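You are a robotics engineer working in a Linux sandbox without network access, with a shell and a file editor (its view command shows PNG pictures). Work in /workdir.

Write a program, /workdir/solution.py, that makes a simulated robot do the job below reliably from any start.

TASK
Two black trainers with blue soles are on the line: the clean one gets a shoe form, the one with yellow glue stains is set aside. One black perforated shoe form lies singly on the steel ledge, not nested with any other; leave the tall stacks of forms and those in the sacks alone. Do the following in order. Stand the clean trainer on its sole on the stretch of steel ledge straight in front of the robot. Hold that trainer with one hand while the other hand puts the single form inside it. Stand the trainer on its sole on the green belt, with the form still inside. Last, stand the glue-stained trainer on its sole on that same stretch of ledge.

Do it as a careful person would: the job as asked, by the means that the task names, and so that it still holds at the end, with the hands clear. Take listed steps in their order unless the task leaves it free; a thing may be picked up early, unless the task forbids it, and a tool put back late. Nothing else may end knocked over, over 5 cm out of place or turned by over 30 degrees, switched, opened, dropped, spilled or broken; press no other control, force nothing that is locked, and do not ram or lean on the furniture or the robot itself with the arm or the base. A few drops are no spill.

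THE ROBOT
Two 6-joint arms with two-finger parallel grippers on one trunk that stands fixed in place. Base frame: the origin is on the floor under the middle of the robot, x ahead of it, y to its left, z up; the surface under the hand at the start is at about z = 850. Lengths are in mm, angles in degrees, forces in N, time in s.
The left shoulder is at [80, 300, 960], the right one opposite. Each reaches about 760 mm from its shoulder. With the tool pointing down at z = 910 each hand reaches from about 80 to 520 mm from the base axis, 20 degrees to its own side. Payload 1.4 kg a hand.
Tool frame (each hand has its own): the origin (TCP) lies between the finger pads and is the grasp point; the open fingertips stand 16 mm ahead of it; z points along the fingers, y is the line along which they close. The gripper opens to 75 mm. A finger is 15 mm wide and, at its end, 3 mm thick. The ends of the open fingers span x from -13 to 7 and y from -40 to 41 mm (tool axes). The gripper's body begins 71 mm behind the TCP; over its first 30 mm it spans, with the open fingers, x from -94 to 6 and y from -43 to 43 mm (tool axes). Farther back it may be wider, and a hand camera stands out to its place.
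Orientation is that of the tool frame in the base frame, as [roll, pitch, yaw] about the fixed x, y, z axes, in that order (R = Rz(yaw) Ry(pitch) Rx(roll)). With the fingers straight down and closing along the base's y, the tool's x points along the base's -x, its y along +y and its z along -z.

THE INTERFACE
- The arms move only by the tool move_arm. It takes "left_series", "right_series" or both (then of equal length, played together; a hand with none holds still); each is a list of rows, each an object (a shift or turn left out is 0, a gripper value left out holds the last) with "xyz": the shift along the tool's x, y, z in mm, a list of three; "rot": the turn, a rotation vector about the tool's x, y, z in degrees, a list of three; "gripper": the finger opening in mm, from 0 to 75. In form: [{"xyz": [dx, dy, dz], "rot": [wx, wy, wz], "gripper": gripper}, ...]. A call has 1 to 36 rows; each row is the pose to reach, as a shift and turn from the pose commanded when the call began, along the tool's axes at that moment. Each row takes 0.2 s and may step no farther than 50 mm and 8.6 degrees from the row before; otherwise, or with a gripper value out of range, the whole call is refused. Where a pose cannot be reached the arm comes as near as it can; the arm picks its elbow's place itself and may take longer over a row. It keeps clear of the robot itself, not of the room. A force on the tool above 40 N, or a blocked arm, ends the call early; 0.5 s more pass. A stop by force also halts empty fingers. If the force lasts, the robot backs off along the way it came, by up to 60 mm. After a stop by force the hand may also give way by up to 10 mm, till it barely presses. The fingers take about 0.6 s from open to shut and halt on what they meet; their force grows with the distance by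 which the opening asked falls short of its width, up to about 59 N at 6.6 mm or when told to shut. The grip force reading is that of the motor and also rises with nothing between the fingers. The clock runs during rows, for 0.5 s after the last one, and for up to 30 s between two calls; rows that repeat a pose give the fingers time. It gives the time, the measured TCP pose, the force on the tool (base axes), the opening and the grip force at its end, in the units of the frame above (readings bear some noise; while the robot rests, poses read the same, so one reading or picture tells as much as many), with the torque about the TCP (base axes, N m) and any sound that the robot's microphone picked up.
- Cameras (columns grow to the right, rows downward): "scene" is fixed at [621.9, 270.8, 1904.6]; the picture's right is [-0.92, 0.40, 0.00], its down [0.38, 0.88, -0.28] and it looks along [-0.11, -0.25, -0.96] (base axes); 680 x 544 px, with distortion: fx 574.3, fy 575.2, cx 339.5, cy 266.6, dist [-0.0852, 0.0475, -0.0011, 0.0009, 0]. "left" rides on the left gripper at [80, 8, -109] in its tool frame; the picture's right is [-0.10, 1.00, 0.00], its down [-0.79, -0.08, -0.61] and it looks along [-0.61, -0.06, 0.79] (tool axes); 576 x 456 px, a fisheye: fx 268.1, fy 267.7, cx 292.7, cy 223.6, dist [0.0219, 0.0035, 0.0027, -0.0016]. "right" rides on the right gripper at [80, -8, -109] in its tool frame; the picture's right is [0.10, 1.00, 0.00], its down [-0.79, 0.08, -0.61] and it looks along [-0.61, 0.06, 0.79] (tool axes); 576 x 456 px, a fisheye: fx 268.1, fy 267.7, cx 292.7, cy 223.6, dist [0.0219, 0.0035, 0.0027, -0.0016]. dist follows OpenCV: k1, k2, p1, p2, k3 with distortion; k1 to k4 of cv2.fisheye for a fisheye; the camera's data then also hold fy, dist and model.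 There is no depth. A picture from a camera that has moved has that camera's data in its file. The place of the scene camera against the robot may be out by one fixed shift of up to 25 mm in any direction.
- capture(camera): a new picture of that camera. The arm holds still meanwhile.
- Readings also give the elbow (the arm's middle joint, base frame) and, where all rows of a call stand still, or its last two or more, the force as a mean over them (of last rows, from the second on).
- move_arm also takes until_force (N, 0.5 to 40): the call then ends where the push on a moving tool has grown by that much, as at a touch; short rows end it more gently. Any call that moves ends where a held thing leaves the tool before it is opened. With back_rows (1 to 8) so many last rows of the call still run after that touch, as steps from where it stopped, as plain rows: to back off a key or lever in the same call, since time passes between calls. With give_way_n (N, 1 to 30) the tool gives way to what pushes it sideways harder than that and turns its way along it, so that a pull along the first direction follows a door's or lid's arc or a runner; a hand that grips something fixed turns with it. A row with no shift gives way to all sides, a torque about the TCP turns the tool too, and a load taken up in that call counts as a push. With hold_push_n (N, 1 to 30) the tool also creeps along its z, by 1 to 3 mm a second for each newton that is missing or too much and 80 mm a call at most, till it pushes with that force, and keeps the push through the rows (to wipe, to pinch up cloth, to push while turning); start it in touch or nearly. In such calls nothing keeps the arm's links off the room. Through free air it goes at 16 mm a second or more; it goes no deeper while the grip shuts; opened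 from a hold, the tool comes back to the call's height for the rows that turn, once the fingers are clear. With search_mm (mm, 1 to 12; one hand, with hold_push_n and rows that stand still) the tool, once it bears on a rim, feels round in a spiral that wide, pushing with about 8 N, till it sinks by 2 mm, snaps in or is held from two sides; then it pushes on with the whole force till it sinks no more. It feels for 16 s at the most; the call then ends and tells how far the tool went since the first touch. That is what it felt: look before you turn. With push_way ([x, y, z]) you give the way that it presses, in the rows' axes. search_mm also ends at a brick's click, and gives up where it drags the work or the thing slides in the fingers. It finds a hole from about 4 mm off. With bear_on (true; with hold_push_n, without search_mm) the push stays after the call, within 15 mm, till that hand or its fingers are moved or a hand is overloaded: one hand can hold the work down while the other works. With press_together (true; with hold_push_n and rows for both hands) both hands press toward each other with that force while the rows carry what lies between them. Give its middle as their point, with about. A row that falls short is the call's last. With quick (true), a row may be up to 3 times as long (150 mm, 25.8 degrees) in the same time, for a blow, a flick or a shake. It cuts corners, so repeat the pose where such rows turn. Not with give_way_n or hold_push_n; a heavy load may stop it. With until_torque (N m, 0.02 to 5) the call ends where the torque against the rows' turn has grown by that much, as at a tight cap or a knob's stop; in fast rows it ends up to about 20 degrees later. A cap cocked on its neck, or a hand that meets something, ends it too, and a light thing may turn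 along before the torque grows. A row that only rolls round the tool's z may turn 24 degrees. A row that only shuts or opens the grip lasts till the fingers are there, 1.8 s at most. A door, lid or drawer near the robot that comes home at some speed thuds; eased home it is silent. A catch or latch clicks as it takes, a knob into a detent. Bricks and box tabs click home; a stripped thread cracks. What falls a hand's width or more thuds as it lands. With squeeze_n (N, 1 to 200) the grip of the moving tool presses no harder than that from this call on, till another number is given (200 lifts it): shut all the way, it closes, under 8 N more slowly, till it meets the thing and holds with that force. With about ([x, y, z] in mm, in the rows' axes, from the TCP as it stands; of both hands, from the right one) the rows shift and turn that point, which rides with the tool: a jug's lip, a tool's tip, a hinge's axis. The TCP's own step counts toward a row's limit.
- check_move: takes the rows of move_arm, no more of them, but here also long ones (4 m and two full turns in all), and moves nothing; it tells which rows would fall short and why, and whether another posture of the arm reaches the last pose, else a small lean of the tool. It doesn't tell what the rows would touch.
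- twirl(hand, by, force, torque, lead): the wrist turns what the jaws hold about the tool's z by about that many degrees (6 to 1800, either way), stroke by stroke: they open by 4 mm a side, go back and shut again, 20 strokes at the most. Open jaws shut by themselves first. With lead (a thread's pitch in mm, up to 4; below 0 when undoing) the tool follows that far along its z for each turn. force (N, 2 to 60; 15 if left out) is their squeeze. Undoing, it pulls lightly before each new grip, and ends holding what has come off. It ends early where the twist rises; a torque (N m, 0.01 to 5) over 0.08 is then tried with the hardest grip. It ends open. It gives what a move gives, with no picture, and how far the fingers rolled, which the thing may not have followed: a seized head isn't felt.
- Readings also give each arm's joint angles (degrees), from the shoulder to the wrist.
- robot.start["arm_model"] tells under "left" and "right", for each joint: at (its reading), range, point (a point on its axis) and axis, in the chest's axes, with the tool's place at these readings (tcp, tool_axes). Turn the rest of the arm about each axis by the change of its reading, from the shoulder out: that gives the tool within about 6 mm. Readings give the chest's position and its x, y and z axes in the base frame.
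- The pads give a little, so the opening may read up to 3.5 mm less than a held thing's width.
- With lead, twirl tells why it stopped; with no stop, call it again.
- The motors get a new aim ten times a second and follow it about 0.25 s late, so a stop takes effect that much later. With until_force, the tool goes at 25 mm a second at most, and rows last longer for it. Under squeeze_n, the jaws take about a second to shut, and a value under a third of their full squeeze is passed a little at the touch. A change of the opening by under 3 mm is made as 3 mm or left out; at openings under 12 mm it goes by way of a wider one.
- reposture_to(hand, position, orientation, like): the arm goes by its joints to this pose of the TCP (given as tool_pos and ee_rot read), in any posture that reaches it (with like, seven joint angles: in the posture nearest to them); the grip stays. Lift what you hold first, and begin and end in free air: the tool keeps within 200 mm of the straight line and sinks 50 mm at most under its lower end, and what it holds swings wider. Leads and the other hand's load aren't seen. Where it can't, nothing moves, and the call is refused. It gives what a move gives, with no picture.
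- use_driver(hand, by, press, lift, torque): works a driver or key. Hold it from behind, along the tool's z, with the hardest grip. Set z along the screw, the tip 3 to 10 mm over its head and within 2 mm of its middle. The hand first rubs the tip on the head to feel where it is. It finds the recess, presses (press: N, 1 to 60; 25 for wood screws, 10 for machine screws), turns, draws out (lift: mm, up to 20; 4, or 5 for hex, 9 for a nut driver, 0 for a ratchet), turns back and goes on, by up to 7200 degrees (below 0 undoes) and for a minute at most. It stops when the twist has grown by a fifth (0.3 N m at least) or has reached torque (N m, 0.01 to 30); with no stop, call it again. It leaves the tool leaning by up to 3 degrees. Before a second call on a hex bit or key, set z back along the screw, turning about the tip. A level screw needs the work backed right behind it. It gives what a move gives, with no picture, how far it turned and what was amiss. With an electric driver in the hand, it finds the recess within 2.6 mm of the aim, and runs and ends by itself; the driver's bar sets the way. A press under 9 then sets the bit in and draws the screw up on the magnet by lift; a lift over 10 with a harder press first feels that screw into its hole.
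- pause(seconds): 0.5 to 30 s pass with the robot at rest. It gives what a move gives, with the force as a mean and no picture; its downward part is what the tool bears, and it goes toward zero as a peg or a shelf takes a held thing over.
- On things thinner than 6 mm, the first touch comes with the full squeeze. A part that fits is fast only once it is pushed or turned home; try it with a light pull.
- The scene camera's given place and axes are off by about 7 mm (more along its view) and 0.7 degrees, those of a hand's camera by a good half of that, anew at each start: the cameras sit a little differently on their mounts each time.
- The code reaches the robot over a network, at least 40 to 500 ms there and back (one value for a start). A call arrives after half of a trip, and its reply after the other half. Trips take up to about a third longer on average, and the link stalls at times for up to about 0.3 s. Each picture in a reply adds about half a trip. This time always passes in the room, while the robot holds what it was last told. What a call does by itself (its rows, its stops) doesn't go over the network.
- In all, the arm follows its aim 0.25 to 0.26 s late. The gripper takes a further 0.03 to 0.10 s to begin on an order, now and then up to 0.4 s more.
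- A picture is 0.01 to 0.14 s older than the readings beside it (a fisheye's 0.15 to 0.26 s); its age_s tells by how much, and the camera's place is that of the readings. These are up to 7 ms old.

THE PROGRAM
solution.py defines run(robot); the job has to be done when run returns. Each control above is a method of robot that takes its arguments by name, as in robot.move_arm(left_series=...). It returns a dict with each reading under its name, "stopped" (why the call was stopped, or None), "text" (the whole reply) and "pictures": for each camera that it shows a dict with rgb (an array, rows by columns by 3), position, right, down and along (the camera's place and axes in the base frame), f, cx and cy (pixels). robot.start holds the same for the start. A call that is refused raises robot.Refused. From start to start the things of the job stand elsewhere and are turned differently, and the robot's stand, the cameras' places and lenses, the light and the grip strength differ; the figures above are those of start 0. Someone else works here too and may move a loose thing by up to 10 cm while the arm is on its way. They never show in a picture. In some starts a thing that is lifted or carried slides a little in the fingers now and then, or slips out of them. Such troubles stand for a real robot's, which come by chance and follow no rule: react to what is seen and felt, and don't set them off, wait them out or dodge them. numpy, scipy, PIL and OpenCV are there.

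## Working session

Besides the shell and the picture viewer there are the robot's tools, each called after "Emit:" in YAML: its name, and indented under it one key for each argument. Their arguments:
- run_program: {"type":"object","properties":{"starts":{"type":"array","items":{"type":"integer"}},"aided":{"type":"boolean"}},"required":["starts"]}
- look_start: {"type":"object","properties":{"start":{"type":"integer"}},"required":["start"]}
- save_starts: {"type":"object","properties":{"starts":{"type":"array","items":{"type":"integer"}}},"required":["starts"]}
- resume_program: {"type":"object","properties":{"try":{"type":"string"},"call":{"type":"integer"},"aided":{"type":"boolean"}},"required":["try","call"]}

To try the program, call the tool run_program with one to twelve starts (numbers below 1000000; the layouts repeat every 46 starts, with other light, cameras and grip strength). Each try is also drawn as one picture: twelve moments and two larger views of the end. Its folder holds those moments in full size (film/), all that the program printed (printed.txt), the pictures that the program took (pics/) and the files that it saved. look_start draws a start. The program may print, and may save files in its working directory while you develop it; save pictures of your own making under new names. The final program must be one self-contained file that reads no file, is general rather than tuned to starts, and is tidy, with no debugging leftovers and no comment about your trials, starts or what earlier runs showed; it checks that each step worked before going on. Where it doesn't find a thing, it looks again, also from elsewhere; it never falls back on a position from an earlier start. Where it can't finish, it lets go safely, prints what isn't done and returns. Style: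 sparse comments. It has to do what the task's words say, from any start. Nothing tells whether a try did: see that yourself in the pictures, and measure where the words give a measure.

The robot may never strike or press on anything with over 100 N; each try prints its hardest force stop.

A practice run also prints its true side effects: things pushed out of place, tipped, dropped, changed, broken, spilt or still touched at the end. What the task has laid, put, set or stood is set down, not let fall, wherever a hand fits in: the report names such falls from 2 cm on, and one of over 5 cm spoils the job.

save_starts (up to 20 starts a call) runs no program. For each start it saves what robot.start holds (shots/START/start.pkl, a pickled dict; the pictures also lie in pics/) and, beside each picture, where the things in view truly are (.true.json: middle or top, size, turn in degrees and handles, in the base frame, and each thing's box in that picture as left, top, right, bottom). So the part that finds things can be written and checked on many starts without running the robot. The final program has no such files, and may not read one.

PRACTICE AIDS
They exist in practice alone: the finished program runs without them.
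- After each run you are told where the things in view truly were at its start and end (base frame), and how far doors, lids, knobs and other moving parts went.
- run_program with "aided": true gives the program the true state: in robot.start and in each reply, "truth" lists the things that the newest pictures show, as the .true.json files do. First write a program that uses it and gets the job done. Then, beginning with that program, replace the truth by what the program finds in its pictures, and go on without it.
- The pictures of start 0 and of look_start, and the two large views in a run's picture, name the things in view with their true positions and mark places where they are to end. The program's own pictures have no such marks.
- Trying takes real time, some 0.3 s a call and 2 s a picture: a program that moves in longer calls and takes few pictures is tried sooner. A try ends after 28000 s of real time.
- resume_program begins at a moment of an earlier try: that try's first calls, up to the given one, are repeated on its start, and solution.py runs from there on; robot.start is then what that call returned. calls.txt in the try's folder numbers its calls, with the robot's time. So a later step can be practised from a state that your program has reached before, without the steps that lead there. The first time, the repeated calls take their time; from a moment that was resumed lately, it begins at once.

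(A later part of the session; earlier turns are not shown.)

Emit:
run_program:
  starts: [139,143,144,148,150,154,156,162,165,169,172,173]

```text
start 139: the program ran to its end; ended at 402 s after 290 calls; force stops 0; side effects: none; picture: runs/027_start139/film.png
truly, at the start (base frame, mm): trainer middle [771.0, -31.0, 903.0], turned -93.0 degrees; steel ledge top [430.0, -50.0, 850.0], turned -90.0 degrees; shoe form middle [414.0, -43.0, 869.0], turned -63.0 degrees; green belt top [840.0, 100.0, 848.0], turned -90.0 degrees; glue-stained trainer middle [693.0, -241.0, 903.0], turned -56.0 degrees; shoe form middle [436.0, 296.0, 884.0], turned -78.0 degrees; shoe form middle [436.0, 296.0, 892.0], turned -78.0 degrees; shoe form middle [436.0, 296.0, 877.0], turned -78.0 degrees; shoe form middle [436.0, 296.0, 899.0], turned -78.0 degrees; shoe form middle [436.0, 296.0, 869.0], turned -78.0 degrees; shoe form middle [436.0, 296.0, 906.0], turned -78.0 degrees; shoe form middle [436.0, 296.0, 914.0], turned -78.0 degrees; shoe form middle [436.0, 296.0, 921.0], turned -78.0 degrees; shoe form middle [436.0, 296.0, 929.0], turned -78.0 degrees; shoe form middle [436.0, 296.0, 936.0], turned -78.0 degrees; shoe form middle [436.0, 296.0, 944.0], turned -78.0 degrees
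truly, at the end (base frame, mm): trainer middle [770.0, 50.0, 903.0], turned -75.0 degrees; steel ledge top [430.0, -50.0, 850.0], turned -90.0 degrees; shoe form middle [743.0, 42.0, 889.0], turned -73.0 degrees; green belt top [840.0, 100.0, 848.0], turned -90.0 degrees; glue-stained trainer middle [456.0, -11.0, 905.0], turned -16.0 degrees; shoe form middle [435.0, 296.0, 1033.0], turned -77.0 degrees; shoe form middle [435.0, 296.0, 1040.0], turned -77.0 degrees; shoe form middle [435.0, 296.0, 1025.0], turned -77.0 degrees; shoe form middle [435.0, 296.0, 1047.0], turned -77.0 degrees; shoe form middle [435.0, 296.0, 1018.0], turned -77.0 degrees; shoe form middle [435.0, 296.0, 1055.0], turned -77.0 degrees; shoe form middle [435.0, 296.0, 1010.0], turned -77.0 degrees; shoe form middle [435.0, 296.0, 1062.0], turned -77.0 degrees; shoe form middle [435.0, 296.0, 1003.0], turned -77.0 degrees; shoe form middle [435.0, 296.0, 1070.0], turned -77.0 degrees; shoe form middle [435.0, 296.0, 995.0], turned -77.0 degrees
truly, parts that move: shoe tongue turns from -62 (shut) to 60 (open) degrees: -19.7 at the start, -21.4 to 57.7 on the way, -20.2 at the end; lacing dial turns from 0 (shut) to 180 (open) degrees: 0 at the start, 0 to 0 on the way, 0 at the end
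real s 842 calls 290 {'move_arm': 659, 'reposture_to': 2, 'pause': 85, 'capture': 47}

start 143: the program ran to its end; ended at 551 s after 312 calls; force stops 0; side effects: none; picture: runs/027_start143/film.png
truly, at the start (base frame, mm): trainer middle [734.0, 83.0, 903.0], turned 115.0 degrees; steel ledge top [430.0, -50.0, 850.0], turned -90.0 degrees; shoe form middle [461.0, -55.0, 869.0], turned 88.0 degrees; green belt top [840.0, 100.0, 848.0], turned -90.0 degrees; glue-stained trainer middle [690.0, -179.0, 903.0], turned 151.0 degrees; shoe form middle [436.0, 296.0, 884.0], turned -78.0 degrees; shoe form middle [436.0, 296.0, 892.0], turned -78.0 degrees; shoe form middle [436.0, 296.0, 877.0], turned -78.0 degrees; shoe form middle [436.0, 296.0, 899.0], turned -78.0 degrees; shoe form middle [436.0, 296.0, 869.0], turned -78.0 degrees; shoe form middle [436.0, 296.0, 906.0], turned -78.0 degrees; shoe form middle [436.0, 296.0, 914.0], turned -78.0 degrees; shoe form middle [436.0, 296.0, 921.0], turned -78.0 degrees; shoe form middle [436.0, 296.0, 929.0], turned -78.0 degrees; shoe form middle [436.0, 296.0, 936.0], turned -78.0 degrees; shoe form middle [436.0, 296.0, 944.0], turned -78.0 degrees
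truly, at the end (base frame, mm): trainer middle [787.0, 97.0, 903.0], turned -91.0 degrees; steel ledge top [430.0, -50.0, 850.0], turned -90.0 degrees; shoe form middle [751.0, 97.0, 889.0], turned -89.0 degrees; glue-stained trainer middle [449.0, -46.0, 905.0], turned 167.0 degrees; shoe form middle [435.0, 296.0, 1033.0], turned -77.0 degrees; shoe form middle [435.0, 296.0, 1040.0], turned -77.0 degrees; shoe form middle [435.0, 296.0, 1025.0], turned -77.0 degrees; shoe form middle [435.0, 296.0, 1047.0], turned -77.0 degrees; shoe form middle [435.0, 296.0, 1018.0], turned -77.0 degrees; shoe form middle [435.0, 296.0, 1055.0], turned -77.0 degrees; shoe form middle [435.0, 296.0, 1010.0], turned -77.0 degrees; shoe form middle [435.0, 296.0, 1062.0], turned -77.0 degrees; shoe form middle [435.0, 296.0, 1003.0], turned -77.0 degrees; shoe form middle [435.0, 296.0, 1070.0], turned -77.0 degrees; shoe form middle [435.0, 296.0, 995.0], turned -77.0 degrees; shoe form middle [435.0, 296.0, 1077.0], turned -77.0 degrees
truly, parts that move: lacing dial turns from 0 (shut) to 180 (open) degrees: 0 at the start, 0 to 4.7 on the way, 4.7 at the end; shoe tongue turns from -62 (shut) to 60 (open) degrees: -19.7 at the start, -28.8 to 54.1 on the way, -20.5 at the end; lacing dial turns from 0 (shut) to 180 (open) degrees: 0 at the start, 0 to 0 on the way, 0 at the end; lacing dial turns from 0 (shut) to 180 (open) degrees: 0 at the start, 0 to 0 on the way, 0 at the end; lacing dial turns from 0 (shut) to 180 (open) degrees: 0 at the start, 0 to 0 on the way, 0 at the end
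Setback: the right arm stopped: stopped in row 1 (right hand): the held thing left the tool; the commanded pose is now the measured one
real s 1038 calls 312 {'move_arm': 773, 'reposture_to': 5, 'pause': 115, 'capture': 82}

start 144: the program ran to its end; ended at 482 s after 308 calls; force stops 0; side effects: none; picture: runs/027_start144/film.png
truly, at the start (base frame, mm): trainer middle [712.0, 63.0, 903.0], turned 36.0 degrees; steel ledge top [430.0, -50.0, 850.0], turned -90.0 degrees; shoe form middle [399.0, -84.0, 869.0], turned 140.0 degrees; green belt top [840.0, 100.0, 848.0], turned -90.0 degrees; glue-stained trainer middle [655.0, -269.0, 903.0], turned -157.0 degrees; shoe form middle [436.0, 296.0, 884.0], turned -78.0 degrees; shoe form middle [436.0, 296.0, 892.0], turned -78.0 degrees; shoe form middle [436.0, 296.0, 877.0], turned -78.0 degrees; shoe form middle [436.0, 296.0, 899.0], turned -78.0 degrees; shoe form middle [436.0, 296.0, 869.0], turned -78.0 degrees; shoe form middle [436.0, 296.0, 906.0], turned -78.0 degrees; shoe form middle [436.0, 296.0, 914.0], turned -78.0 degrees; shoe form middle [436.0, 296.0, 921.0], turned -78.0 degrees; shoe form middle [436.0, 296.0, 929.0], turned -78.0 degrees; shoe form middle [436.0, 296.0, 936.0], turned -78.0 degrees; shoe form middle [436.0, 296.0, 944.0], turned -78.0 degrees
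truly, at the end (base frame, mm): trainer middle [784.0, 80.0, 903.0], turned -75.0 degrees; shoe form middle [744.0, 68.0, 889.0], turned -77.0 degrees; glue-stained trainer middle [420.0, -13.0, 905.0], turned -15.0 degrees; shoe form middle [435.0, 296.0, 1033.0], turned -77.0 degrees; shoe form middle [435.0, 296.0, 1025.0], turned -77.0 degrees; shoe form middle [435.0, 296.0, 1040.0], turned -77.0 degrees; shoe form middle [435.0, 296.0, 1018.0], turned -77.0 degrees; shoe form middle [435.0, 296.0, 1047.0], turned -77.0 degrees; shoe form middle [435.0, 296.0, 1010.0], turned -77.0 degrees; shoe form middle [435.0, 296.0, 1055.0], turned -77.0 degrees; shoe form middle [435.0, 296.0, 1003.0], turned -77.0 degrees; shoe form middle [435.0, 296.0, 1062.0], turned -77.0 degrees; shoe form middle [435.0, 296.0, 995.0], turned -77.0 degrees; shoe form middle [435.0, 296.0, 1070.0], turned -77.0 degrees; shoe form middle [435.0, 296.0, 988.0], turned -77.0 degrees; shoe form middle [435.0, 296.0, 1077.0], turned -77.0 degrees
truly, parts that move: shoe tongue turns from -62 (shut) to 60 (open) degrees: -21.4 at the start, -21.4 to 55.6 on the way, -19.5 at the end; lacing dial turns from 0 (shut) to 180 (open) degrees: 0 at the start, 0 to 9.3 on the way, 0 at the end; shoe tongue turns from -62 (shut) to 60 (open) degrees: -18.2 at the start, -18.2 to -18.2 on the way, -18.2 at the end; lacing dial turns from 0 (shut) to 180 (open) degrees: 7.9 at the start, 7.9 to 7.9 on the way, 7.9 at the end; shoe tongue turns from -62 (shut) to 60 (open) degrees: -21.4 at the start, -21.4 to -21.4 on the way, -21.4 at the end; lacing dial turns from 0 (shut) to 180 (open) degrees: 0 at the start, 0 to 0 on the way, 0 at the end
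real s 921 calls 308 {'move_arm': 712, 'reposture_to': 2, 'pause': 91, 'capture': 61}

start 148: the program ran to its end; ended at 409 s after 292 calls; force stops 0; side effects: none; picture: runs/027_start148/film.png
truly, at the start (base frame, mm): trainer middle [713.0, 12.0, 903.0], turned 149.0 degrees; steel ledge top [430.0, -50.0, 850.0], turned -90.0 degrees; shoe form middle [423.0, -21.0, 869.0], turned -95.0 degrees; green belt top [840.0, 100.0, 848.0], turned -90.0 degrees; glue-stained trainer middle [754.0, -234.0, 903.0], turned -103.0 degrees; shoe form middle [436.0, 296.0, 884.0], turned -78.0 degrees; shoe form middle [436.0, 296.0, 892.0], turned -78.0 degrees; shoe form middle [436.0, 296.0, 877.0], turned -78.0 degrees; shoe form middle [436.0, 296.0, 899.0], turned -78.0 degrees; shoe form middle [436.0, 296.0, 869.0], turned -78.0 degrees; shoe form middle [436.0, 296.0, 906.0], turned -78.0 degrees; shoe form middle [436.0, 296.0, 914.0], turned -78.0 degrees; shoe form middle [436.0, 296.0, 921.0], turned -78.0 degrees; shoe form middle [436.0, 296.0, 929.0], turned -78.0 degrees; shoe form middle [436.0, 296.0, 936.0], turned -78.0 degrees; shoe form middle [436.0, 296.0, 944.0], turned -78.0 degrees
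truly, at the end (base frame, mm): trainer middle [781.0, 29.0, 903.0], turned -89.0 degrees; steel ledge top [430.0, -50.0, 850.0], turned -90.0 degrees; shoe form middle [745.0, 28.0, 889.0], turned -92.0 degrees; green belt top [840.0, 100.0, 848.0], turned -90.0 degrees; glue-stained trainer middle [434.0, -5.0, 905.0], turned -15.0 degrees; shoe form middle [435.0, 296.0, 1033.0], turned -77.0 degrees; shoe form middle [435.0, 296.0, 1040.0], turned -77.0 degrees; shoe form middle [435.0, 296.0, 1025.0], turned -77.0 degrees; shoe form middle [435.0, 296.0, 1047.0], turned -77.0 degrees; shoe form middle [435.0, 296.0, 1018.0], turned -77.0 degrees; shoe form middle [435.0, 296.0, 1055.0], turned -77.0 degrees; shoe form middle [435.0, 296.0, 1010.0], turned -77.0 degrees; shoe form middle [435.0, 296.0, 1062.0], turned -77.0 degrees; shoe form middle [435.0, 296.0, 1003.0], turned -77.0 degrees; shoe form middle [435.0, 296.0, 1070.0], turned -77.0 degrees; shoe form middle [435.0, 296.0, 995.0], turned -77.0 degrees
truly, parts that move: lacing dial turns from 0 (shut) to 180 (open) degrees: 0 at the start, 0 to 0.7 on the way, 0 at the end; shoe tongue turns from -62 (shut) to 60 (open) degrees: -19.7 at the start, -21.4 to 60 on the way, -20.3 at the end
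real s 823 calls 292 {'move_arm': 628, 'reposture_to': 2, 'pause': 82, 'capture': 49}

start 150: the program ran to its end; ended at 460 s after 279 calls; force stops 0; side effects: none; picture: runs/027_start150/film.png
truly, at the start (base frame, mm): trainer middle [725.0, 110.0, 903.0], turned -166.0 degrees; steel ledge top [430.0, 50.0, 850.0], turned -90.0 degrees; shoe form middle [499.0, 126.0, 869.0], turned 39.0 degrees; green belt top [840.0, 200.0, 848.0], turned -90.0 degrees; glue-stained trainer middle [693.0, -185.0, 903.0], turned 128.0 degrees; shoe form middle [436.0, 396.0, 892.0], turned -78.0 degrees; shoe form middle [436.0, 396.0, 884.0], turned -78.0 degrees; shoe form middle [436.0, 396.0, 899.0], turned -78.0 degrees; shoe form middle [436.0, 396.0, 877.0], turned -78.0 degrees; shoe form middle [436.0, 396.0, 906.0], turned -78.0 degrees; shoe form middle [436.0, 396.0, 869.0], turned -78.0 degrees; shoe form middle [436.0, 396.0, 914.0], turned -78.0 degrees; shoe form middle [436.0, 396.0, 921.0], turned -78.0 degrees; shoe form middle [436.0, 396.0, 929.0], turned -78.0 degrees; shoe form middle [436.0, 396.0, 936.0], turned -78.0 degrees; shoe form middle [436.0, 396.0, 944.0], turned -78.0 degrees
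truly, at the end (base frame, mm): trainer middle [739.0, 145.0, 903.0], turned -69.0 degrees; steel ledge top [430.0, 50.0, 850.0], turned -90.0 degrees; shoe form middle [705.0, 132.0, 889.0], turned -71.0 degrees; glue-stained trainer middle [445.0, 16.0, 905.0], turned 158.0 degrees; shoe form middle [427.0, -345.0, 1055.0], turned -100.0 degrees; shoe form middle [427.0, -345.0, 1063.0], turned -100.0 degrees; shoe form middle [427.0, -345.0, 1048.0], turned -100.0 degrees; shoe form middle [427.0, -345.0, 1040.0], turned -100.0 degrees; shoe form middle [427.0, -345.0, 1033.0], turned -100.0 degrees; shoe form middle [426.0, -345.0, 1025.0], turned -100.0 degrees; shoe form middle [426.0, -345.0, 1018.0], turned -100.0 degrees; shoe form middle [426.0, -345.0, 1010.0], turned -100.0 degrees; shoe form middle [427.0, -345.0, 1003.0], turned -100.0 degrees; shoe form middle [427.0, -345.0, 995.0], turned -100.0 degrees; shoe form middle [427.0, -345.0, 988.0], turned -100.0 degrees; shoe form middle [427.0, -345.0, 980.0], turned -100.0 degrees
truly, parts that move: lacing dial turns from 0 (shut) to 180 (open) degrees: 0 at the start, 0 to 5.3 on the way, 1 at the end; shoe tongue turns from -62 (shut) to 60 (open) degrees: -19.7 at the start, -53.3 to 58.9 on the way, -18 at the end
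Setback: the form is not where it was
Setback: the right arm stopped: stopped in row 9 (right hand): the held thing left the tool; the commanded pose is now the measured one
real s 925 calls 279 {'move_arm': 701, 'reposture_to': 4, 'pause': 94, 'capture': 60}

start 154: the program ran to its end; ended at 507 s after 266 calls; force stops 0; side effects: none; picture: runs/027_start154/film.png
truly, at the start (base frame, mm): trainer middle [812.0, 196.0, 903.0], turned 84.0 degrees; steel ledge top [430.0, 50.0, 850.0], turned -90.0 degrees; shoe form middle [375.0, 84.0, 869.0], turned 85.0 degrees; glue-stained trainer middle [797.0, -95.0, 903.0], turned 143.0 degrees; shoe form middle [436.0, 396.0, 884.0], turned -78.0 degrees; shoe form middle [436.0, 396.0, 877.0], turned -78.0 degrees; shoe form middle [436.0, 396.0, 892.0], turned -78.0 degrees; shoe form middle [436.0, 396.0, 869.0], turned -78.0 degrees; shoe form middle [436.0, 396.0, 899.0], turned -78.0 degrees; shoe form middle [436.0, 396.0, 906.0], turned -78.0 degrees; shoe form middle [436.0, 396.0, 914.0], turned -78.0 degrees; shoe form middle [436.0, 396.0, 921.0], turned -78.0 degrees; shoe form middle [436.0, 396.0, 929.0], turned -78.0 degrees; shoe form middle [436.0, 396.0, 936.0], turned -78.0 degrees; shoe form middle [427.0, -345.0, 884.0], turned -100.0 degrees; shoe form middle [427.0, -345.0, 892.0], turned -100.0 degrees
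truly, at the end (base frame, mm): trainer middle [784.0, 191.0, 903.0], turned -77.0 degrees; steel ledge top [430.0, 50.0, 850.0], turned -90.0 degrees; shoe form middle [756.0, 184.0, 889.0], turned -82.0 degrees; glue-stained trainer middle [448.0, 13.0, 905.0], turned 161.0 degrees; shoe form middle [427.0, -345.0, 1040.0], turned -100.0 degrees; shoe form middle [427.0, -345.0, 1048.0], turned -100.0 degrees; shoe form middle [427.0, -345.0, 1033.0], turned -100.0 degrees; shoe form middle [427.0, -345.0, 1055.0], turned -100.0 degrees; shoe form middle [426.0, -345.0, 1025.0], turned -100.0 degrees; shoe form middle [427.0, -345.0, 1063.0], turned -100.0 degrees; shoe form middle [426.0, -345.0, 1018.0], turned -100.0 degrees; shoe form middle [426.0, -345.0, 1010.0], turned -100.0 degrees; shoe form middle [427.0, -345.0, 1003.0], turned -100.0 degrees; shoe form middle [427.0, -345.0, 995.0], turned -100.0 degrees; shoe form middle [427.0, -345.0, 988.0], turned -100.0 degrees; shoe form middle [427.0, -345.0, 980.0], turned -100.0 degrees
truly, parts that move: lacing dial turns from 0 (shut) to 180 (open) degrees: 0 at the start, 0 to 11.7 on the way, 6.2 at the end; shoe tongue turns from -62 (shut) to 60 (open) degrees: -19.7 at the start, -22.4 to 56.3 on the way, -20.1 at the end
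real s 944 calls 266 {'move_arm': 712, 'reposture_to': 3, 'pause': 104, 'capture': 76}

start 156: the program ran to its end; ended at 479 s after 337 calls; force stops 0; side effects: none; picture: runs/027_start156/film.png
truly, at the start (base frame, mm): trainer middle [806.0, 96.0, 903.0], turned 50.0 degrees; steel ledge top [430.0, 50.0, 850.0], turned -90.0 degrees; shoe form middle [390.0, 3.0, 869.0], turned -31.0 degrees; green belt top [840.0, 200.0, 848.0], turned -90.0 degrees; glue-stained trainer middle [741.0, -168.0, 903.0], turned 131.0 degrees; shoe form middle [436.0, 396.0, 884.0], turned -78.0 degrees; shoe form middle [436.0, 396.0, 892.0], turned -78.0 degrees; shoe form middle [436.0, 396.0, 877.0], turned -78.0 degrees; shoe form middle [436.0, 396.0, 899.0], turned -78.0 degrees; shoe form middle [436.0, 396.0, 869.0], turned -78.0 degrees; shoe form middle [436.0, 396.0, 906.0], turned -78.0 degrees; shoe form middle [436.0, 396.0, 914.0], turned -78.0 degrees; shoe form middle [436.0, 396.0, 921.0], turned -77.0 degrees; shoe form middle [436.0, 396.0, 929.0], turned -77.0 degrees; shoe form middle [436.0, 396.0, 936.0], turned -77.0 degrees; shoe form middle [427.0, -345.0, 884.0], turned -100.0 degrees
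truly, at the end (base frame, mm): trainer middle [787.0, 128.0, 903.0], turned -76.0 degrees; steel ledge top [430.0, 50.0, 850.0], turned -90.0 degrees; shoe form middle [754.0, 119.0, 889.0], turned -73.0 degrees; green belt top [840.0, 200.0, 848.0], turned -90.0 degrees; glue-stained trainer middle [443.0, 7.0, 905.0], turned 163.0 degrees; shoe form middle [427.0, -345.0, 1033.0], turned -100.0 degrees; shoe form middle [427.0, -345.0, 1040.0], turned -100.0 degrees; shoe form middle [426.0, -345.0, 1025.0], turned -100.0 degrees; shoe form middle [427.0, -345.0, 1048.0], turned -100.0 degrees; shoe form middle [426.0, -345.0, 1018.0], turned -100.0 degrees; shoe form middle [427.0, -345.0, 1055.0], turned -100.0 degrees; shoe form middle [426.0, -345.0, 1010.0], turned -100.0 degrees; shoe form middle [427.0, -345.0, 1063.0], turned -100.0 degrees; shoe form middle [427.0, -345.0, 1003.0], turned -100.0 degrees; shoe form middle [427.0, -345.0, 995.0], turned -100.0 degrees; shoe form middle [427.0, -345.0, 988.0], turned -100.0 degrees
truly, parts that move: lacing dial turns from 0 (shut) to 180 (open) degrees: 0 at the start, 0 to 41.6 on the way, 0.2 at the end; shoe tongue turns from -62 (shut) to 60 (open) degrees: -19.7 at the start, -33.6 to 47 on the way, -21.9 at the end
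Setback: the left arm stopped: stopped in row 1 (left hand): the held thing left the tool; the commanded pose is now the measured one
real s 974 calls 337 {'move_arm': 746, 'reposture_to': 24, 'pause': 87, 'capture': 60}

start 162: the program ran to its end; ended at 399 s after 268 calls; force stops 0; side effects: none; picture: runs/027_start162/film.png
truly, at the start (base frame, mm): trainer middle [728.0, -30.0, 903.0], turned 58.0 degrees; steel ledge top [430.0, -50.0, 850.0], turned -90.0 degrees; shoe form middle [417.0, -29.0, 869.0], turned 123.0 degrees; green belt top [840.0, 100.0, 848.0], turned -90.0 degrees; glue-stained trainer middle [810.0, -277.0, 903.0], turned 116.0 degrees; shoe form middle [436.0, 296.0, 884.0], turned -78.0 degrees; shoe form middle [436.0, 296.0, 892.0], turned -78.0 degrees; shoe form middle [436.0, 296.0, 877.0], turned -78.0 degrees; shoe form middle [436.0, 296.0, 899.0], turned -78.0 degrees; shoe form middle [436.0, 296.0, 869.0], turned -78.0 degrees; shoe form middle [436.0, 296.0, 906.0], turned -78.0 degrees; shoe form middle [436.0, 296.0, 914.0], turned -78.0 degrees; shoe form middle [436.0, 296.0, 921.0], turned -78.0 degrees; shoe form middle [436.0, 296.0, 929.0], turned -78.0 degrees; shoe form middle [436.0, 296.0, 936.0], turned -78.0 degrees; shoe form middle [436.0, 296.0, 944.0], turned -78.0 degrees
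truly, at the end (base frame, mm): trainer middle [783.0, 4.0, 903.0], turned -92.0 degrees; steel ledge top [430.0, -50.0, 850.0], turned -90.0 degrees; shoe form middle [745.0, 3.0, 889.0], turned -91.0 degrees; green belt top [840.0, 100.0, 848.0], turned -90.0 degrees; glue-stained trainer middle [473.0, -48.0, 905.0], turned 174.0 degrees; shoe form middle [435.0, 296.0, 1040.0], turned -77.0 degrees; shoe form middle [435.0, 296.0, 1033.0], turned -77.0 degrees; shoe form middle [435.0, 296.0, 1047.0], turned -77.0 degrees; shoe form middle [435.0, 296.0, 1025.0], turned -77.0 degrees; shoe form middle [435.0, 296.0, 1055.0], turned -77.0 degrees; shoe form middle [435.0, 296.0, 1018.0], turned -77.0 degrees; shoe form middle [435.0, 296.0, 1062.0], turned -77.0 degrees; shoe form middle [435.0, 296.0, 1010.0], turned -77.0 degrees; shoe form middle [435.0, 296.0, 1070.0], turned -77.0 degrees; shoe form middle [435.0, 296.0, 1003.0], turned -77.0 degrees; shoe form middle [435.0, 296.0, 1077.0], turned -77.0 degrees
truly, parts that move: lacing dial turns from 0 (shut) to 180 (open) degrees: 0 at the start, 0 to 34.5 on the way, 0.1 at the end; shoe tongue turns from -62 (shut) to 60 (open) degrees: -19.7 at the start, -21.4 to 49 on the way, -19.7 at the end
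real s 765 calls 268 {'move_arm': 585, 'reposture_to': 2, 'pause': 73, 'capture': 46}

start 165: the program ran to its end; ended at 461 s after 307 calls; force stops 0; side effects: none; picture: runs/027_start165/film.png
truly, at the start (base frame, mm): trainer middle [710.0, 133.0, 903.0], turned 176.0 degrees; steel ledge top [430.0, 50.0, 850.0], turned -90.0 degrees; shoe form middle [482.0, 219.0, 869.0], turned 92.0 degrees; green belt top [840.0, 200.0, 848.0], turned -90.0 degrees; glue-stained trainer middle [700.0, -185.0, 903.0], turned -97.0 degrees; shoe form middle [436.0, 396.0, 892.0], turned -78.0 degrees; shoe form middle [436.0, 396.0, 884.0], turned -78.0 degrees; shoe form middle [436.0, 396.0, 899.0], turned -78.0 degrees; shoe form middle [436.0, 396.0, 877.0], turned -78.0 degrees; shoe form middle [436.0, 396.0, 869.0], turned -78.0 degrees; shoe form middle [436.0, 396.0, 906.0], turned -78.0 degrees; shoe form middle [436.0, 396.0, 914.0], turned -78.0 degrees; shoe form middle [436.0, 396.0, 921.0], turned -78.0 degrees; shoe form middle [436.0, 396.0, 929.0], turned -78.0 degrees; shoe form middle [436.0, 396.0, 936.0], turned -78.0 degrees; shoe form middle [427.0, -345.0, 884.0], turned -100.0 degrees
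truly, at the end (base frame, mm): trainer middle [768.0, 113.0, 903.0], turned -61.0 degrees; steel ledge top [430.0, 50.0, 850.0], turned -90.0 degrees; shoe form middle [738.0, 95.0, 889.0], turned -64.0 degrees; green belt top [840.0, 200.0, 848.0], turned -90.0 degrees; glue-stained trainer middle [430.0, -16.0, 905.0], turned -16.0 degrees; shoe form middle [427.0, -345.0, 1033.0], turned -100.0 degrees; shoe form middle [427.0, -345.0, 1040.0], turned -100.0 degrees; shoe form middle [426.0, -345.0, 1025.0], turned -100.0 degrees; shoe form middle [427.0, -345.0, 1048.0], turned -100.0 degrees; shoe form middle [426.0, -345.0, 1018.0], turned -100.0 degrees; shoe form middle [427.0, -345.0, 1055.0], turned -100.0 degrees; shoe form middle [426.0, -345.0, 1010.0], turned -100.0 degrees; shoe form middle [427.0, -345.0, 1063.0], turned -100.0 degrees; shoe form middle [427.0, -345.0, 1003.0], turned -100.0 degrees; shoe form middle [427.0, -345.0, 995.0], turned -100.0 degrees; shoe form middle [427.0, -345.0, 988.0], turned -100.0 degrees
truly, parts that move: lacing dial turns from 0 (shut) to 180 (open) degrees: 0 at the start, 0 to 0.5 on the way, 0 at the end; shoe tongue turns from -62 (shut) to 60 (open) degrees: -19.7 at the start, -34.7 to 53.7 on the way, -20.3 at the end; lacing dial's pull-up release slides from 0 (shut) to 3 (open) mm: 0.1 at the start, 0.1 to 0.1 on the way, 0.1 at the end
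Setback: the form is not where it was
real s 844 calls 307 {'move_arm': 651, 'reposture_to': 2, 'pause': 81, 'capture': 51}

start 169: the program ran to its end; ended at 482 s after 327 calls; force stops 0; side effects: none; picture: runs/027_start169/film.png
truly, at the start (base frame, mm): trainer middle [688.0, 120.0, 903.0], turned 83.0 degrees; steel ledge top [430.0, -50.0, 850.0], turned -90.0 degrees; shoe form middle [406.0, -106.0, 869.0], turned 99.0 degrees; green belt top [840.0, 100.0, 848.0], turned -90.0 degrees; glue-stained trainer middle [779.0, -194.0, 903.0], turned 141.0 degrees; shoe form middle [436.0, 296.0, 884.0], turned -78.0 degrees; shoe form middle [436.0, 296.0, 892.0], turned -78.0 degrees; shoe form middle [436.0, 296.0, 877.0], turned -78.0 degrees; shoe form middle [436.0, 296.0, 899.0], turned -78.0 degrees; shoe form middle [436.0, 296.0, 869.0], turned -78.0 degrees; shoe form middle [436.0, 296.0, 906.0], turned -78.0 degrees; shoe form middle [436.0, 296.0, 914.0], turned -78.0 degrees; shoe form middle [436.0, 296.0, 921.0], turned -78.0 degrees; shoe form middle [436.0, 296.0, 929.0], turned -78.0 degrees; shoe form middle [436.0, 296.0, 936.0], turned -78.0 degrees; shoe form middle [436.0, 296.0, 944.0], turned -78.0 degrees
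truly, at the end (base frame, mm): trainer middle [776.0, 115.0, 903.0], turned -74.0 degrees; shoe form middle [738.0, 104.0, 889.0], turned -76.0 degrees; green belt top [840.0, 100.0, 848.0], turned -90.0 degrees; glue-stained trainer middle [441.0, -47.0, 905.0], turned 160.0 degrees; shoe form middle [435.0, 296.0, 1033.0], turned -77.0 degrees; shoe form middle [435.0, 296.0, 1040.0], turned -77.0 degrees; shoe form middle [435.0, 296.0, 1025.0], turned -77.0 degrees; shoe form middle [435.0, 296.0, 1047.0], turned -77.0 degrees; shoe form middle [435.0, 296.0, 1018.0], turned -77.0 degrees; shoe form middle [435.0, 296.0, 1055.0], turned -77.0 degrees; shoe form middle [435.0, 296.0, 1010.0], turned -77.0 degrees; shoe form middle [435.0, 296.0, 1062.0], turned -77.0 degrees; shoe form middle [435.0, 296.0, 1003.0], turned -77.0 degrees; shoe form middle [435.0, 296.0, 1070.0], turned -77.0 degrees; shoe form middle [435.0, 296.0, 995.0], turned -77.0 degrees; shoe form middle [435.0, 296.0, 1077.0], turned -77.0 degrees
truly, parts that move: lacing dial turns from 0 (shut) to 180 (open) degrees: 0 at the start, 0 to 40.5 on the way, 0.5 at the end; shoe tongue turns from -62 (shut) to 60 (open) degrees: -19.7 at the start, -39.9 to 47.4 on the way, -21.9 at the end
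Setback: the left arm stopped: stopped in row 8 (left hand): the held thing left the tool; the commanded pose is now the measured one
real s 914 calls 327 {'move_arm': 684, 'reposture_to': 3, 'pause': 97, 'capture': 56}

start 172: the program ran to its end; ended at 489 s after 325 calls; force stops 0; side effects: none; picture: runs/027_start172/film.png
truly, at the start (base frame, mm): trainer middle [823.0, 200.0, 903.0], turned -93.0 degrees; steel ledge top [430.0, 150.0, 850.0], turned -90.0 degrees; shoe form middle [483.0, 124.0, 869.0], turned 171.0 degrees; green belt top [840.0, 300.0, 848.0], turned -90.0 degrees; glue-stained trainer middle [787.0, -101.0, 903.0], turned -120.0 degrees; shoe form middle [427.0, -245.0, 884.0], turned -100.0 degrees; shoe form middle [427.0, -245.0, 892.0], turned -100.0 degrees; shoe form middle [427.0, -245.0, 877.0], turned -100.0 degrees; shoe form middle [427.0, -245.0, 899.0], turned -100.0 degrees; shoe form middle [427.0, -245.0, 869.0], turned -100.0 degrees; shoe form middle [427.0, -245.0, 906.0], turned -100.0 degrees; shoe form middle [427.0, -245.0, 914.0], turned -100.0 degrees; shoe form middle [427.0, -245.0, 921.0], turned -100.0 degrees; shoe form middle [427.0, -245.0, 929.0], turned -100.0 degrees; shoe form middle [487.0, -357.0, 884.0], turned -104.0 degrees; shoe form middle [487.0, -357.0, 892.0], turned -104.0 degrees
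truly, at the end (base frame, mm): trainer middle [784.0, 242.0, 903.0], turned -61.0 degrees; steel ledge top [430.0, 150.0, 850.0], turned -90.0 degrees; shoe form middle [761.0, 228.0, 889.0], turned -65.0 degrees; glue-stained trainer middle [416.0, 73.0, 905.0], turned -165.0 degrees; shoe form middle [427.0, -245.0, 1033.0], turned -100.0 degrees; shoe form middle [427.0, -245.0, 1040.0], turned -100.0 degrees; shoe form middle [426.0, -245.0, 1025.0], turned -100.0 degrees; shoe form middle [427.0, -245.0, 1048.0], turned -100.0 degrees; shoe form middle [426.0, -245.0, 1018.0], turned -100.0 degrees; shoe form middle [427.0, -245.0, 1055.0], turned -100.0 degrees; shoe form middle [426.0, -245.0, 1010.0], turned -100.0 degrees; shoe form middle [427.0, -245.0, 1063.0], turned -100.0 degrees; shoe form middle [427.0, -245.0, 1003.0], turned -100.0 degrees; shoe form middle [427.0, -245.0, 995.0], turned -100.0 degrees; shoe form middle [427.0, -245.0, 988.0], turned -100.0 degrees; shoe form middle [427.0, -245.0, 980.0], turned -100.0 degrees
truly, parts that move: shoe tongue turns from -62 (shut) to 60 (open) degrees: -19.7 at the start, -21.4 to 60 on the way, -18.9 at the end; lacing dial turns from 0 (shut) to 180 (open) degrees: 0 at the start, 0 to 0 on the way, 0 at the end
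Setback: the form is not where it was
real s 1017 calls 325 {'move_arm': 786, 'reposture_to': 2, 'pause': 104, 'capture': 60}

start 173: the program ran to its end; ended at 584 s after 334 calls; force stops 0; side effects: none; picture: runs/027_start173/film.png
truly, at the start (base frame, mm): trainer middle [730.0, 16.0, 903.0], turned -93.0 degrees; steel ledge top [430.0, -100.0, 850.0], turned -90.0 degrees; shoe form middle [416.0, -4.0, 869.0], turned -29.0 degrees; green belt top [840.0, 50.0, 848.0], turned -90.0 degrees; glue-stained trainer middle [759.0, -226.0, 903.0], turned 15.0 degrees; shoe form middle [436.0, 246.0, 892.0], turned -78.0 degrees; shoe form middle [436.0, 246.0, 884.0], turned -78.0 degrees; shoe form middle [436.0, 246.0, 899.0], turned -78.0 degrees; shoe form middle [436.0, 246.0, 877.0], turned -78.0 degrees; shoe form middle [436.0, 246.0, 906.0], turned -78.0 degrees; shoe form middle [436.0, 246.0, 869.0], turned -78.0 degrees; shoe form middle [436.0, 246.0, 914.0], turned -78.0 degrees; shoe form middle [436.0, 246.0, 921.0], turned -78.0 degrees; shoe form middle [436.0, 246.0, 929.0], turned -78.0 degrees; shoe form middle [436.0, 246.0, 936.0], turned -78.0 degrees; shoe form middle [436.0, 246.0, 944.0], turned -78.0 degrees
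truly, at the end (base frame, mm): trainer middle [772.0, 34.0, 903.0], turned -87.0 degrees; steel ledge top [430.0, -100.0, 850.0], turned -90.0 degrees; shoe form middle [741.0, 33.0, 889.0], turned -88.0 degrees; glue-stained trainer middle [464.0, -44.0, 905.0], turned 174.0 degrees; shoe form middle [435.0, 246.0, 1047.0], turned -77.0 degrees; shoe form middle [435.0, 246.0, 1040.0], turned -77.0 degrees; shoe form middle [435.0, 246.0, 1055.0], turned -77.0 degrees; shoe form middle [435.0, 246.0, 1033.0], turned -77.0 degrees; shoe form middle [435.0, 246.0, 1062.0], turned -77.0 degrees; shoe form middle [435.0, 246.0, 1025.0], turned -77.0 degrees; shoe form middle [435.0, 246.0, 1070.0], turned -77.0 degrees; shoe form middle [435.0, 246.0, 1018.0], turned -77.0 degrees; shoe form middle [435.0, 246.0, 1077.0], turned -77.0 degrees; shoe form middle [435.0, 246.0, 1010.0], turned -77.0 degrees; shoe form middle [435.0, 246.0, 1084.0], turned -77.0 degrees; shoe form middle [435.0, 246.0, 1003.0], turned -77.0 degrees
truly, parts that move: shoe tongue turns from -62 (shut) to 60 (open) degrees: -19.7 at the start, -23.8 to 60 on the way, -18.9 at the end; lacing dial turns from 0 (shut) to 180 (open) degrees: 0 at the start, 0 to 21.4 on the way, 21.4 at the end; shoe tongue turns from -62 (shut) to 60 (open) degrees: -21.4 at the start, -22 to -17.9 on the way, -22 at the end; shoe tongue turns from -62 (shut) to 60 (open) degrees: -16.5 at the start, -16.5 to -16.5 on the way, -16.5 at the end; shoe tongue turns from -62 (shut) to 60 (open) degrees: -13 at the start, -13 to -13 on the way, -13 at the end; lacing dial's pull-up release slides from 0 (shut) to 3 (open) mm: -0 at the start, -0 to -0 on the way, -0 at the end
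Setback: the form is not where it was
Setback: the right arm stopped: stopped in row 6 (right hand): the held thing left the tool; the commanded pose is now the measured one
Setback: the right arm stopped: stopped in row 5 (right hand): the held thing left the tool; the commanded pose is now the measured one
real s 1152 calls 334 {'move_arm': 886, 'reposture_to': 6, 'pause': 117, 'capture': 82}
```

```bash
cd /workdir; for r in 143 150 156 169 173; do echo == $r; dev/lg 027_start$r | grep -E "MOVE|FILL|STOPPED|SOUND|REACH|UNDER|world" | grep -B1 -A2 -E "STOPPED|SOUND" | sed 's/stopped in row//; s/the held thing left the tool; the comman//' | cut -c1-125; done; dev/lg 027_start156 | grep -E "MOVE|FILL|REACH" | cut -c1-100 | sed 's/time_s.*tool_pos//' | awk '/REACH/{n++; if(n%5==1)print; next} {print}'
```

```text
== 143
 148 84 MOVE clean right wall180/53 367,-140,-90
 187 106 STOPPED  1 (right hand): the held thing left the tool; the comma [[0.2, -44.8, 0.0, 124.7, 60.3, 90.2, 0.0], [24.1, 
 196 112 world clean 433,-74,-120 | stained 689,-183,-120 | form 490,-263,103
 196 112 MOVE clean right wall180/53 367,-140,-90
== 150
 364 225 MOVE clean right tab0/10 784,130,15
 394 240 STOPPED  9 (right hand): the held thing left the tool; the comma [[0.6, -44.5, 0.0, 125.0, 59.4, 90.1, 0.1], [37.7, 
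 407 247 world clean 739,137,21 | stained 690,-194,-143
 407 247 MOVE stained right dial120/25 444,10,-105
== 156
 24 17 MOVE form left form180/78 485,190,-105
 47 31 STOPPED  1 (left hand):  [[34.0, 41.4, 0.0, 71.2, 66.6, 77.3, 92.0]] [[387.4, -16.8, 892.8]] 
 58 39 world clean 805,91,140 | stained 740,-173,-139 | form 386,-12,58
 58 39 MOVE form right form0/80 485,-140,105
== 169
 305 206 MOVE clean left wall0/45 656,80,15
 336 226 STOPPED  8 (left hand):  [[33.4, 20.4, 0.0, 92.5, 24.0, 73.5, -13.0]] [[449.3, -2.0, 965.7]] 
 346 233 world clean 412,-49,-69 | stained 771,-193,-130
 346 233 MOVE clean left wall0/45 656,80,15
== 173
 409 232 MOVE clean right tab0/10 786,35,0
 439 249 STOPPED  6 (right hand): the held thing left the tool; the comma [[-0.3, -44.6, 0.0, 124.5, 60.2, 89.5, 0.0], [37.3,
 451 256 world clean 773,35,3 | stained 758,-225,105
 451 256 MOVE stained right dial-120/16 566,-145,150
--
 498 284 MOVE stained right wall180/53 426,-25,-105
 530 303 STOPPED  5 (right hand): the held thing left the tool; the comma [[-0.3, -44.6, 0.0, 124.5, 60.2, 89.5, 0.0], [22.6,
 540 309 world clean 773,35,3 | stained 521,-89,-155
 540 309 MOVE stained right wall180/53 446,-25,-105
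 24 17 MOVE form left form180/78 485,190,-105
 58 39 MOVE form right form0/80 485,-140,105
 108 73 MOVE clean left dial-160/16 465,70,180
 157 107 MOVE clean left wall180/53 445,40,-150
 196 134 MOVE clean right wall180/53 365,-50,-90
 243 166 FILL right form-0/89 tab0/24
 349 250 MOVE clean left wall0/45 665,100,15
 395 284 MOVE clean left tab0/22 785,130,15
 433 308 MOVE stained right dial110/16 445,10,-105
```

View /workdir/runs/027_start173/film.png

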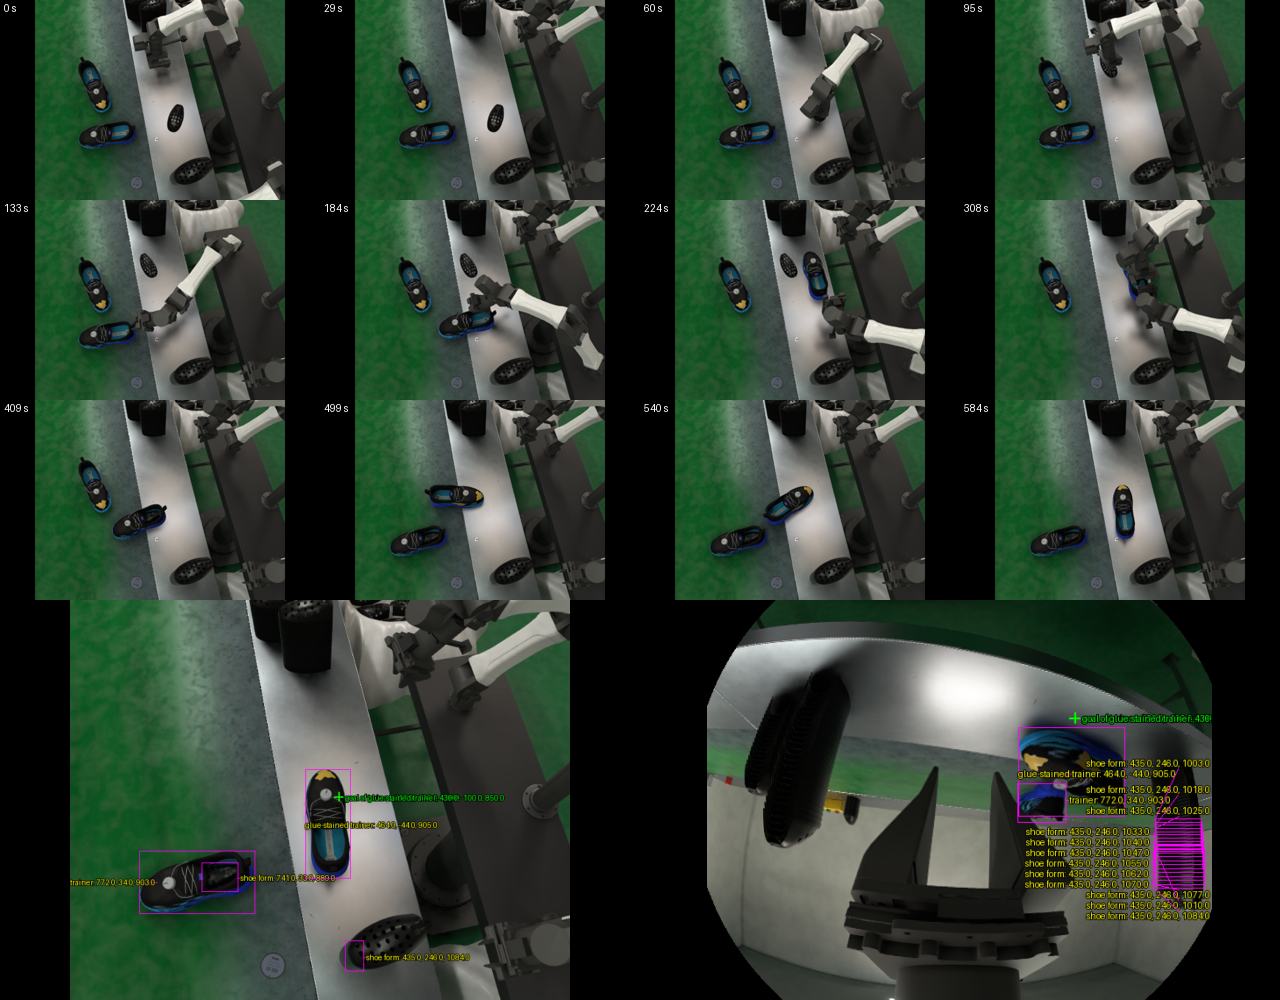

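```bash
cd /workdir; cat dev/mk.sh; dev/mk.sh; wc solution.py; python -m pyflakes solution.py 2>&1 | head; grep -n "open(\|pickle\|imwrite\|truth\|log\.\|np.save\|np.load" solution.py | head -20; grep -n "#" solution.py | head -80
```

```text
#!/bin/sh
cd /workdir; cat src/*.py $* > solution.py; python -c "import solution"
 1499  9515 72475 solution.py
python3.13: No module named pyflakes
28:# ---------------------------------------------------------------- poses and kinematics
143:# ---------------------------------------------------------------- collisions and routes
249:# ---------------------------------------------------------------- pictures and outlines
535:# Trainer: x, y, z of nine half rings from the sole up, over the collar and down to the insole.
556:# Form: x, half width and height along its length.
563:# ---------------------------------------------------------------- finding things
703:# ---------------------------------------------------------------- planning
711:# What is gripped: the opening before, the squeeze, the gaps that mean a hold, and the lift.
766:# From beside the trainer the form's tip goes down behind the tongue, lifts it, and goes on under it.
785:        # The dial would open if the trailing trainer turned farther to the left than the hand.
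789:    # A forefoot that skids sideways lags, and tips the trainer if the tab is held from the side.
813:        self.tried = {name: [] for name in things}  # hands and grasps that have left it where it is
815:        self.nearer = 0  # how much of the margin round the stacks is given up
900:        landing = {True: 0, False: 5 * np.exp((25 - self.berth(name, P)) / 14)}  # drags end less exactly than carries
1008:# ---------------------------------------------------------------- arms
1012:SAG_BACK = 9.0  # an arm that leans back for an overview hangs this far behind its readings
1025:        self.error = np.zeros(4)  # how the tool is really turned and raised against its readings
1026:        self.working = None  # the name of the thing that the fingers are at, and the grasp
1027:        self.held = None  # the tool's pose in the frame of a form that it has lifted
1170:# ---------------------------------------------------------------- the job
1328:        # Near by, the arm's readings differ from the scene camera by as much as they do here.
```

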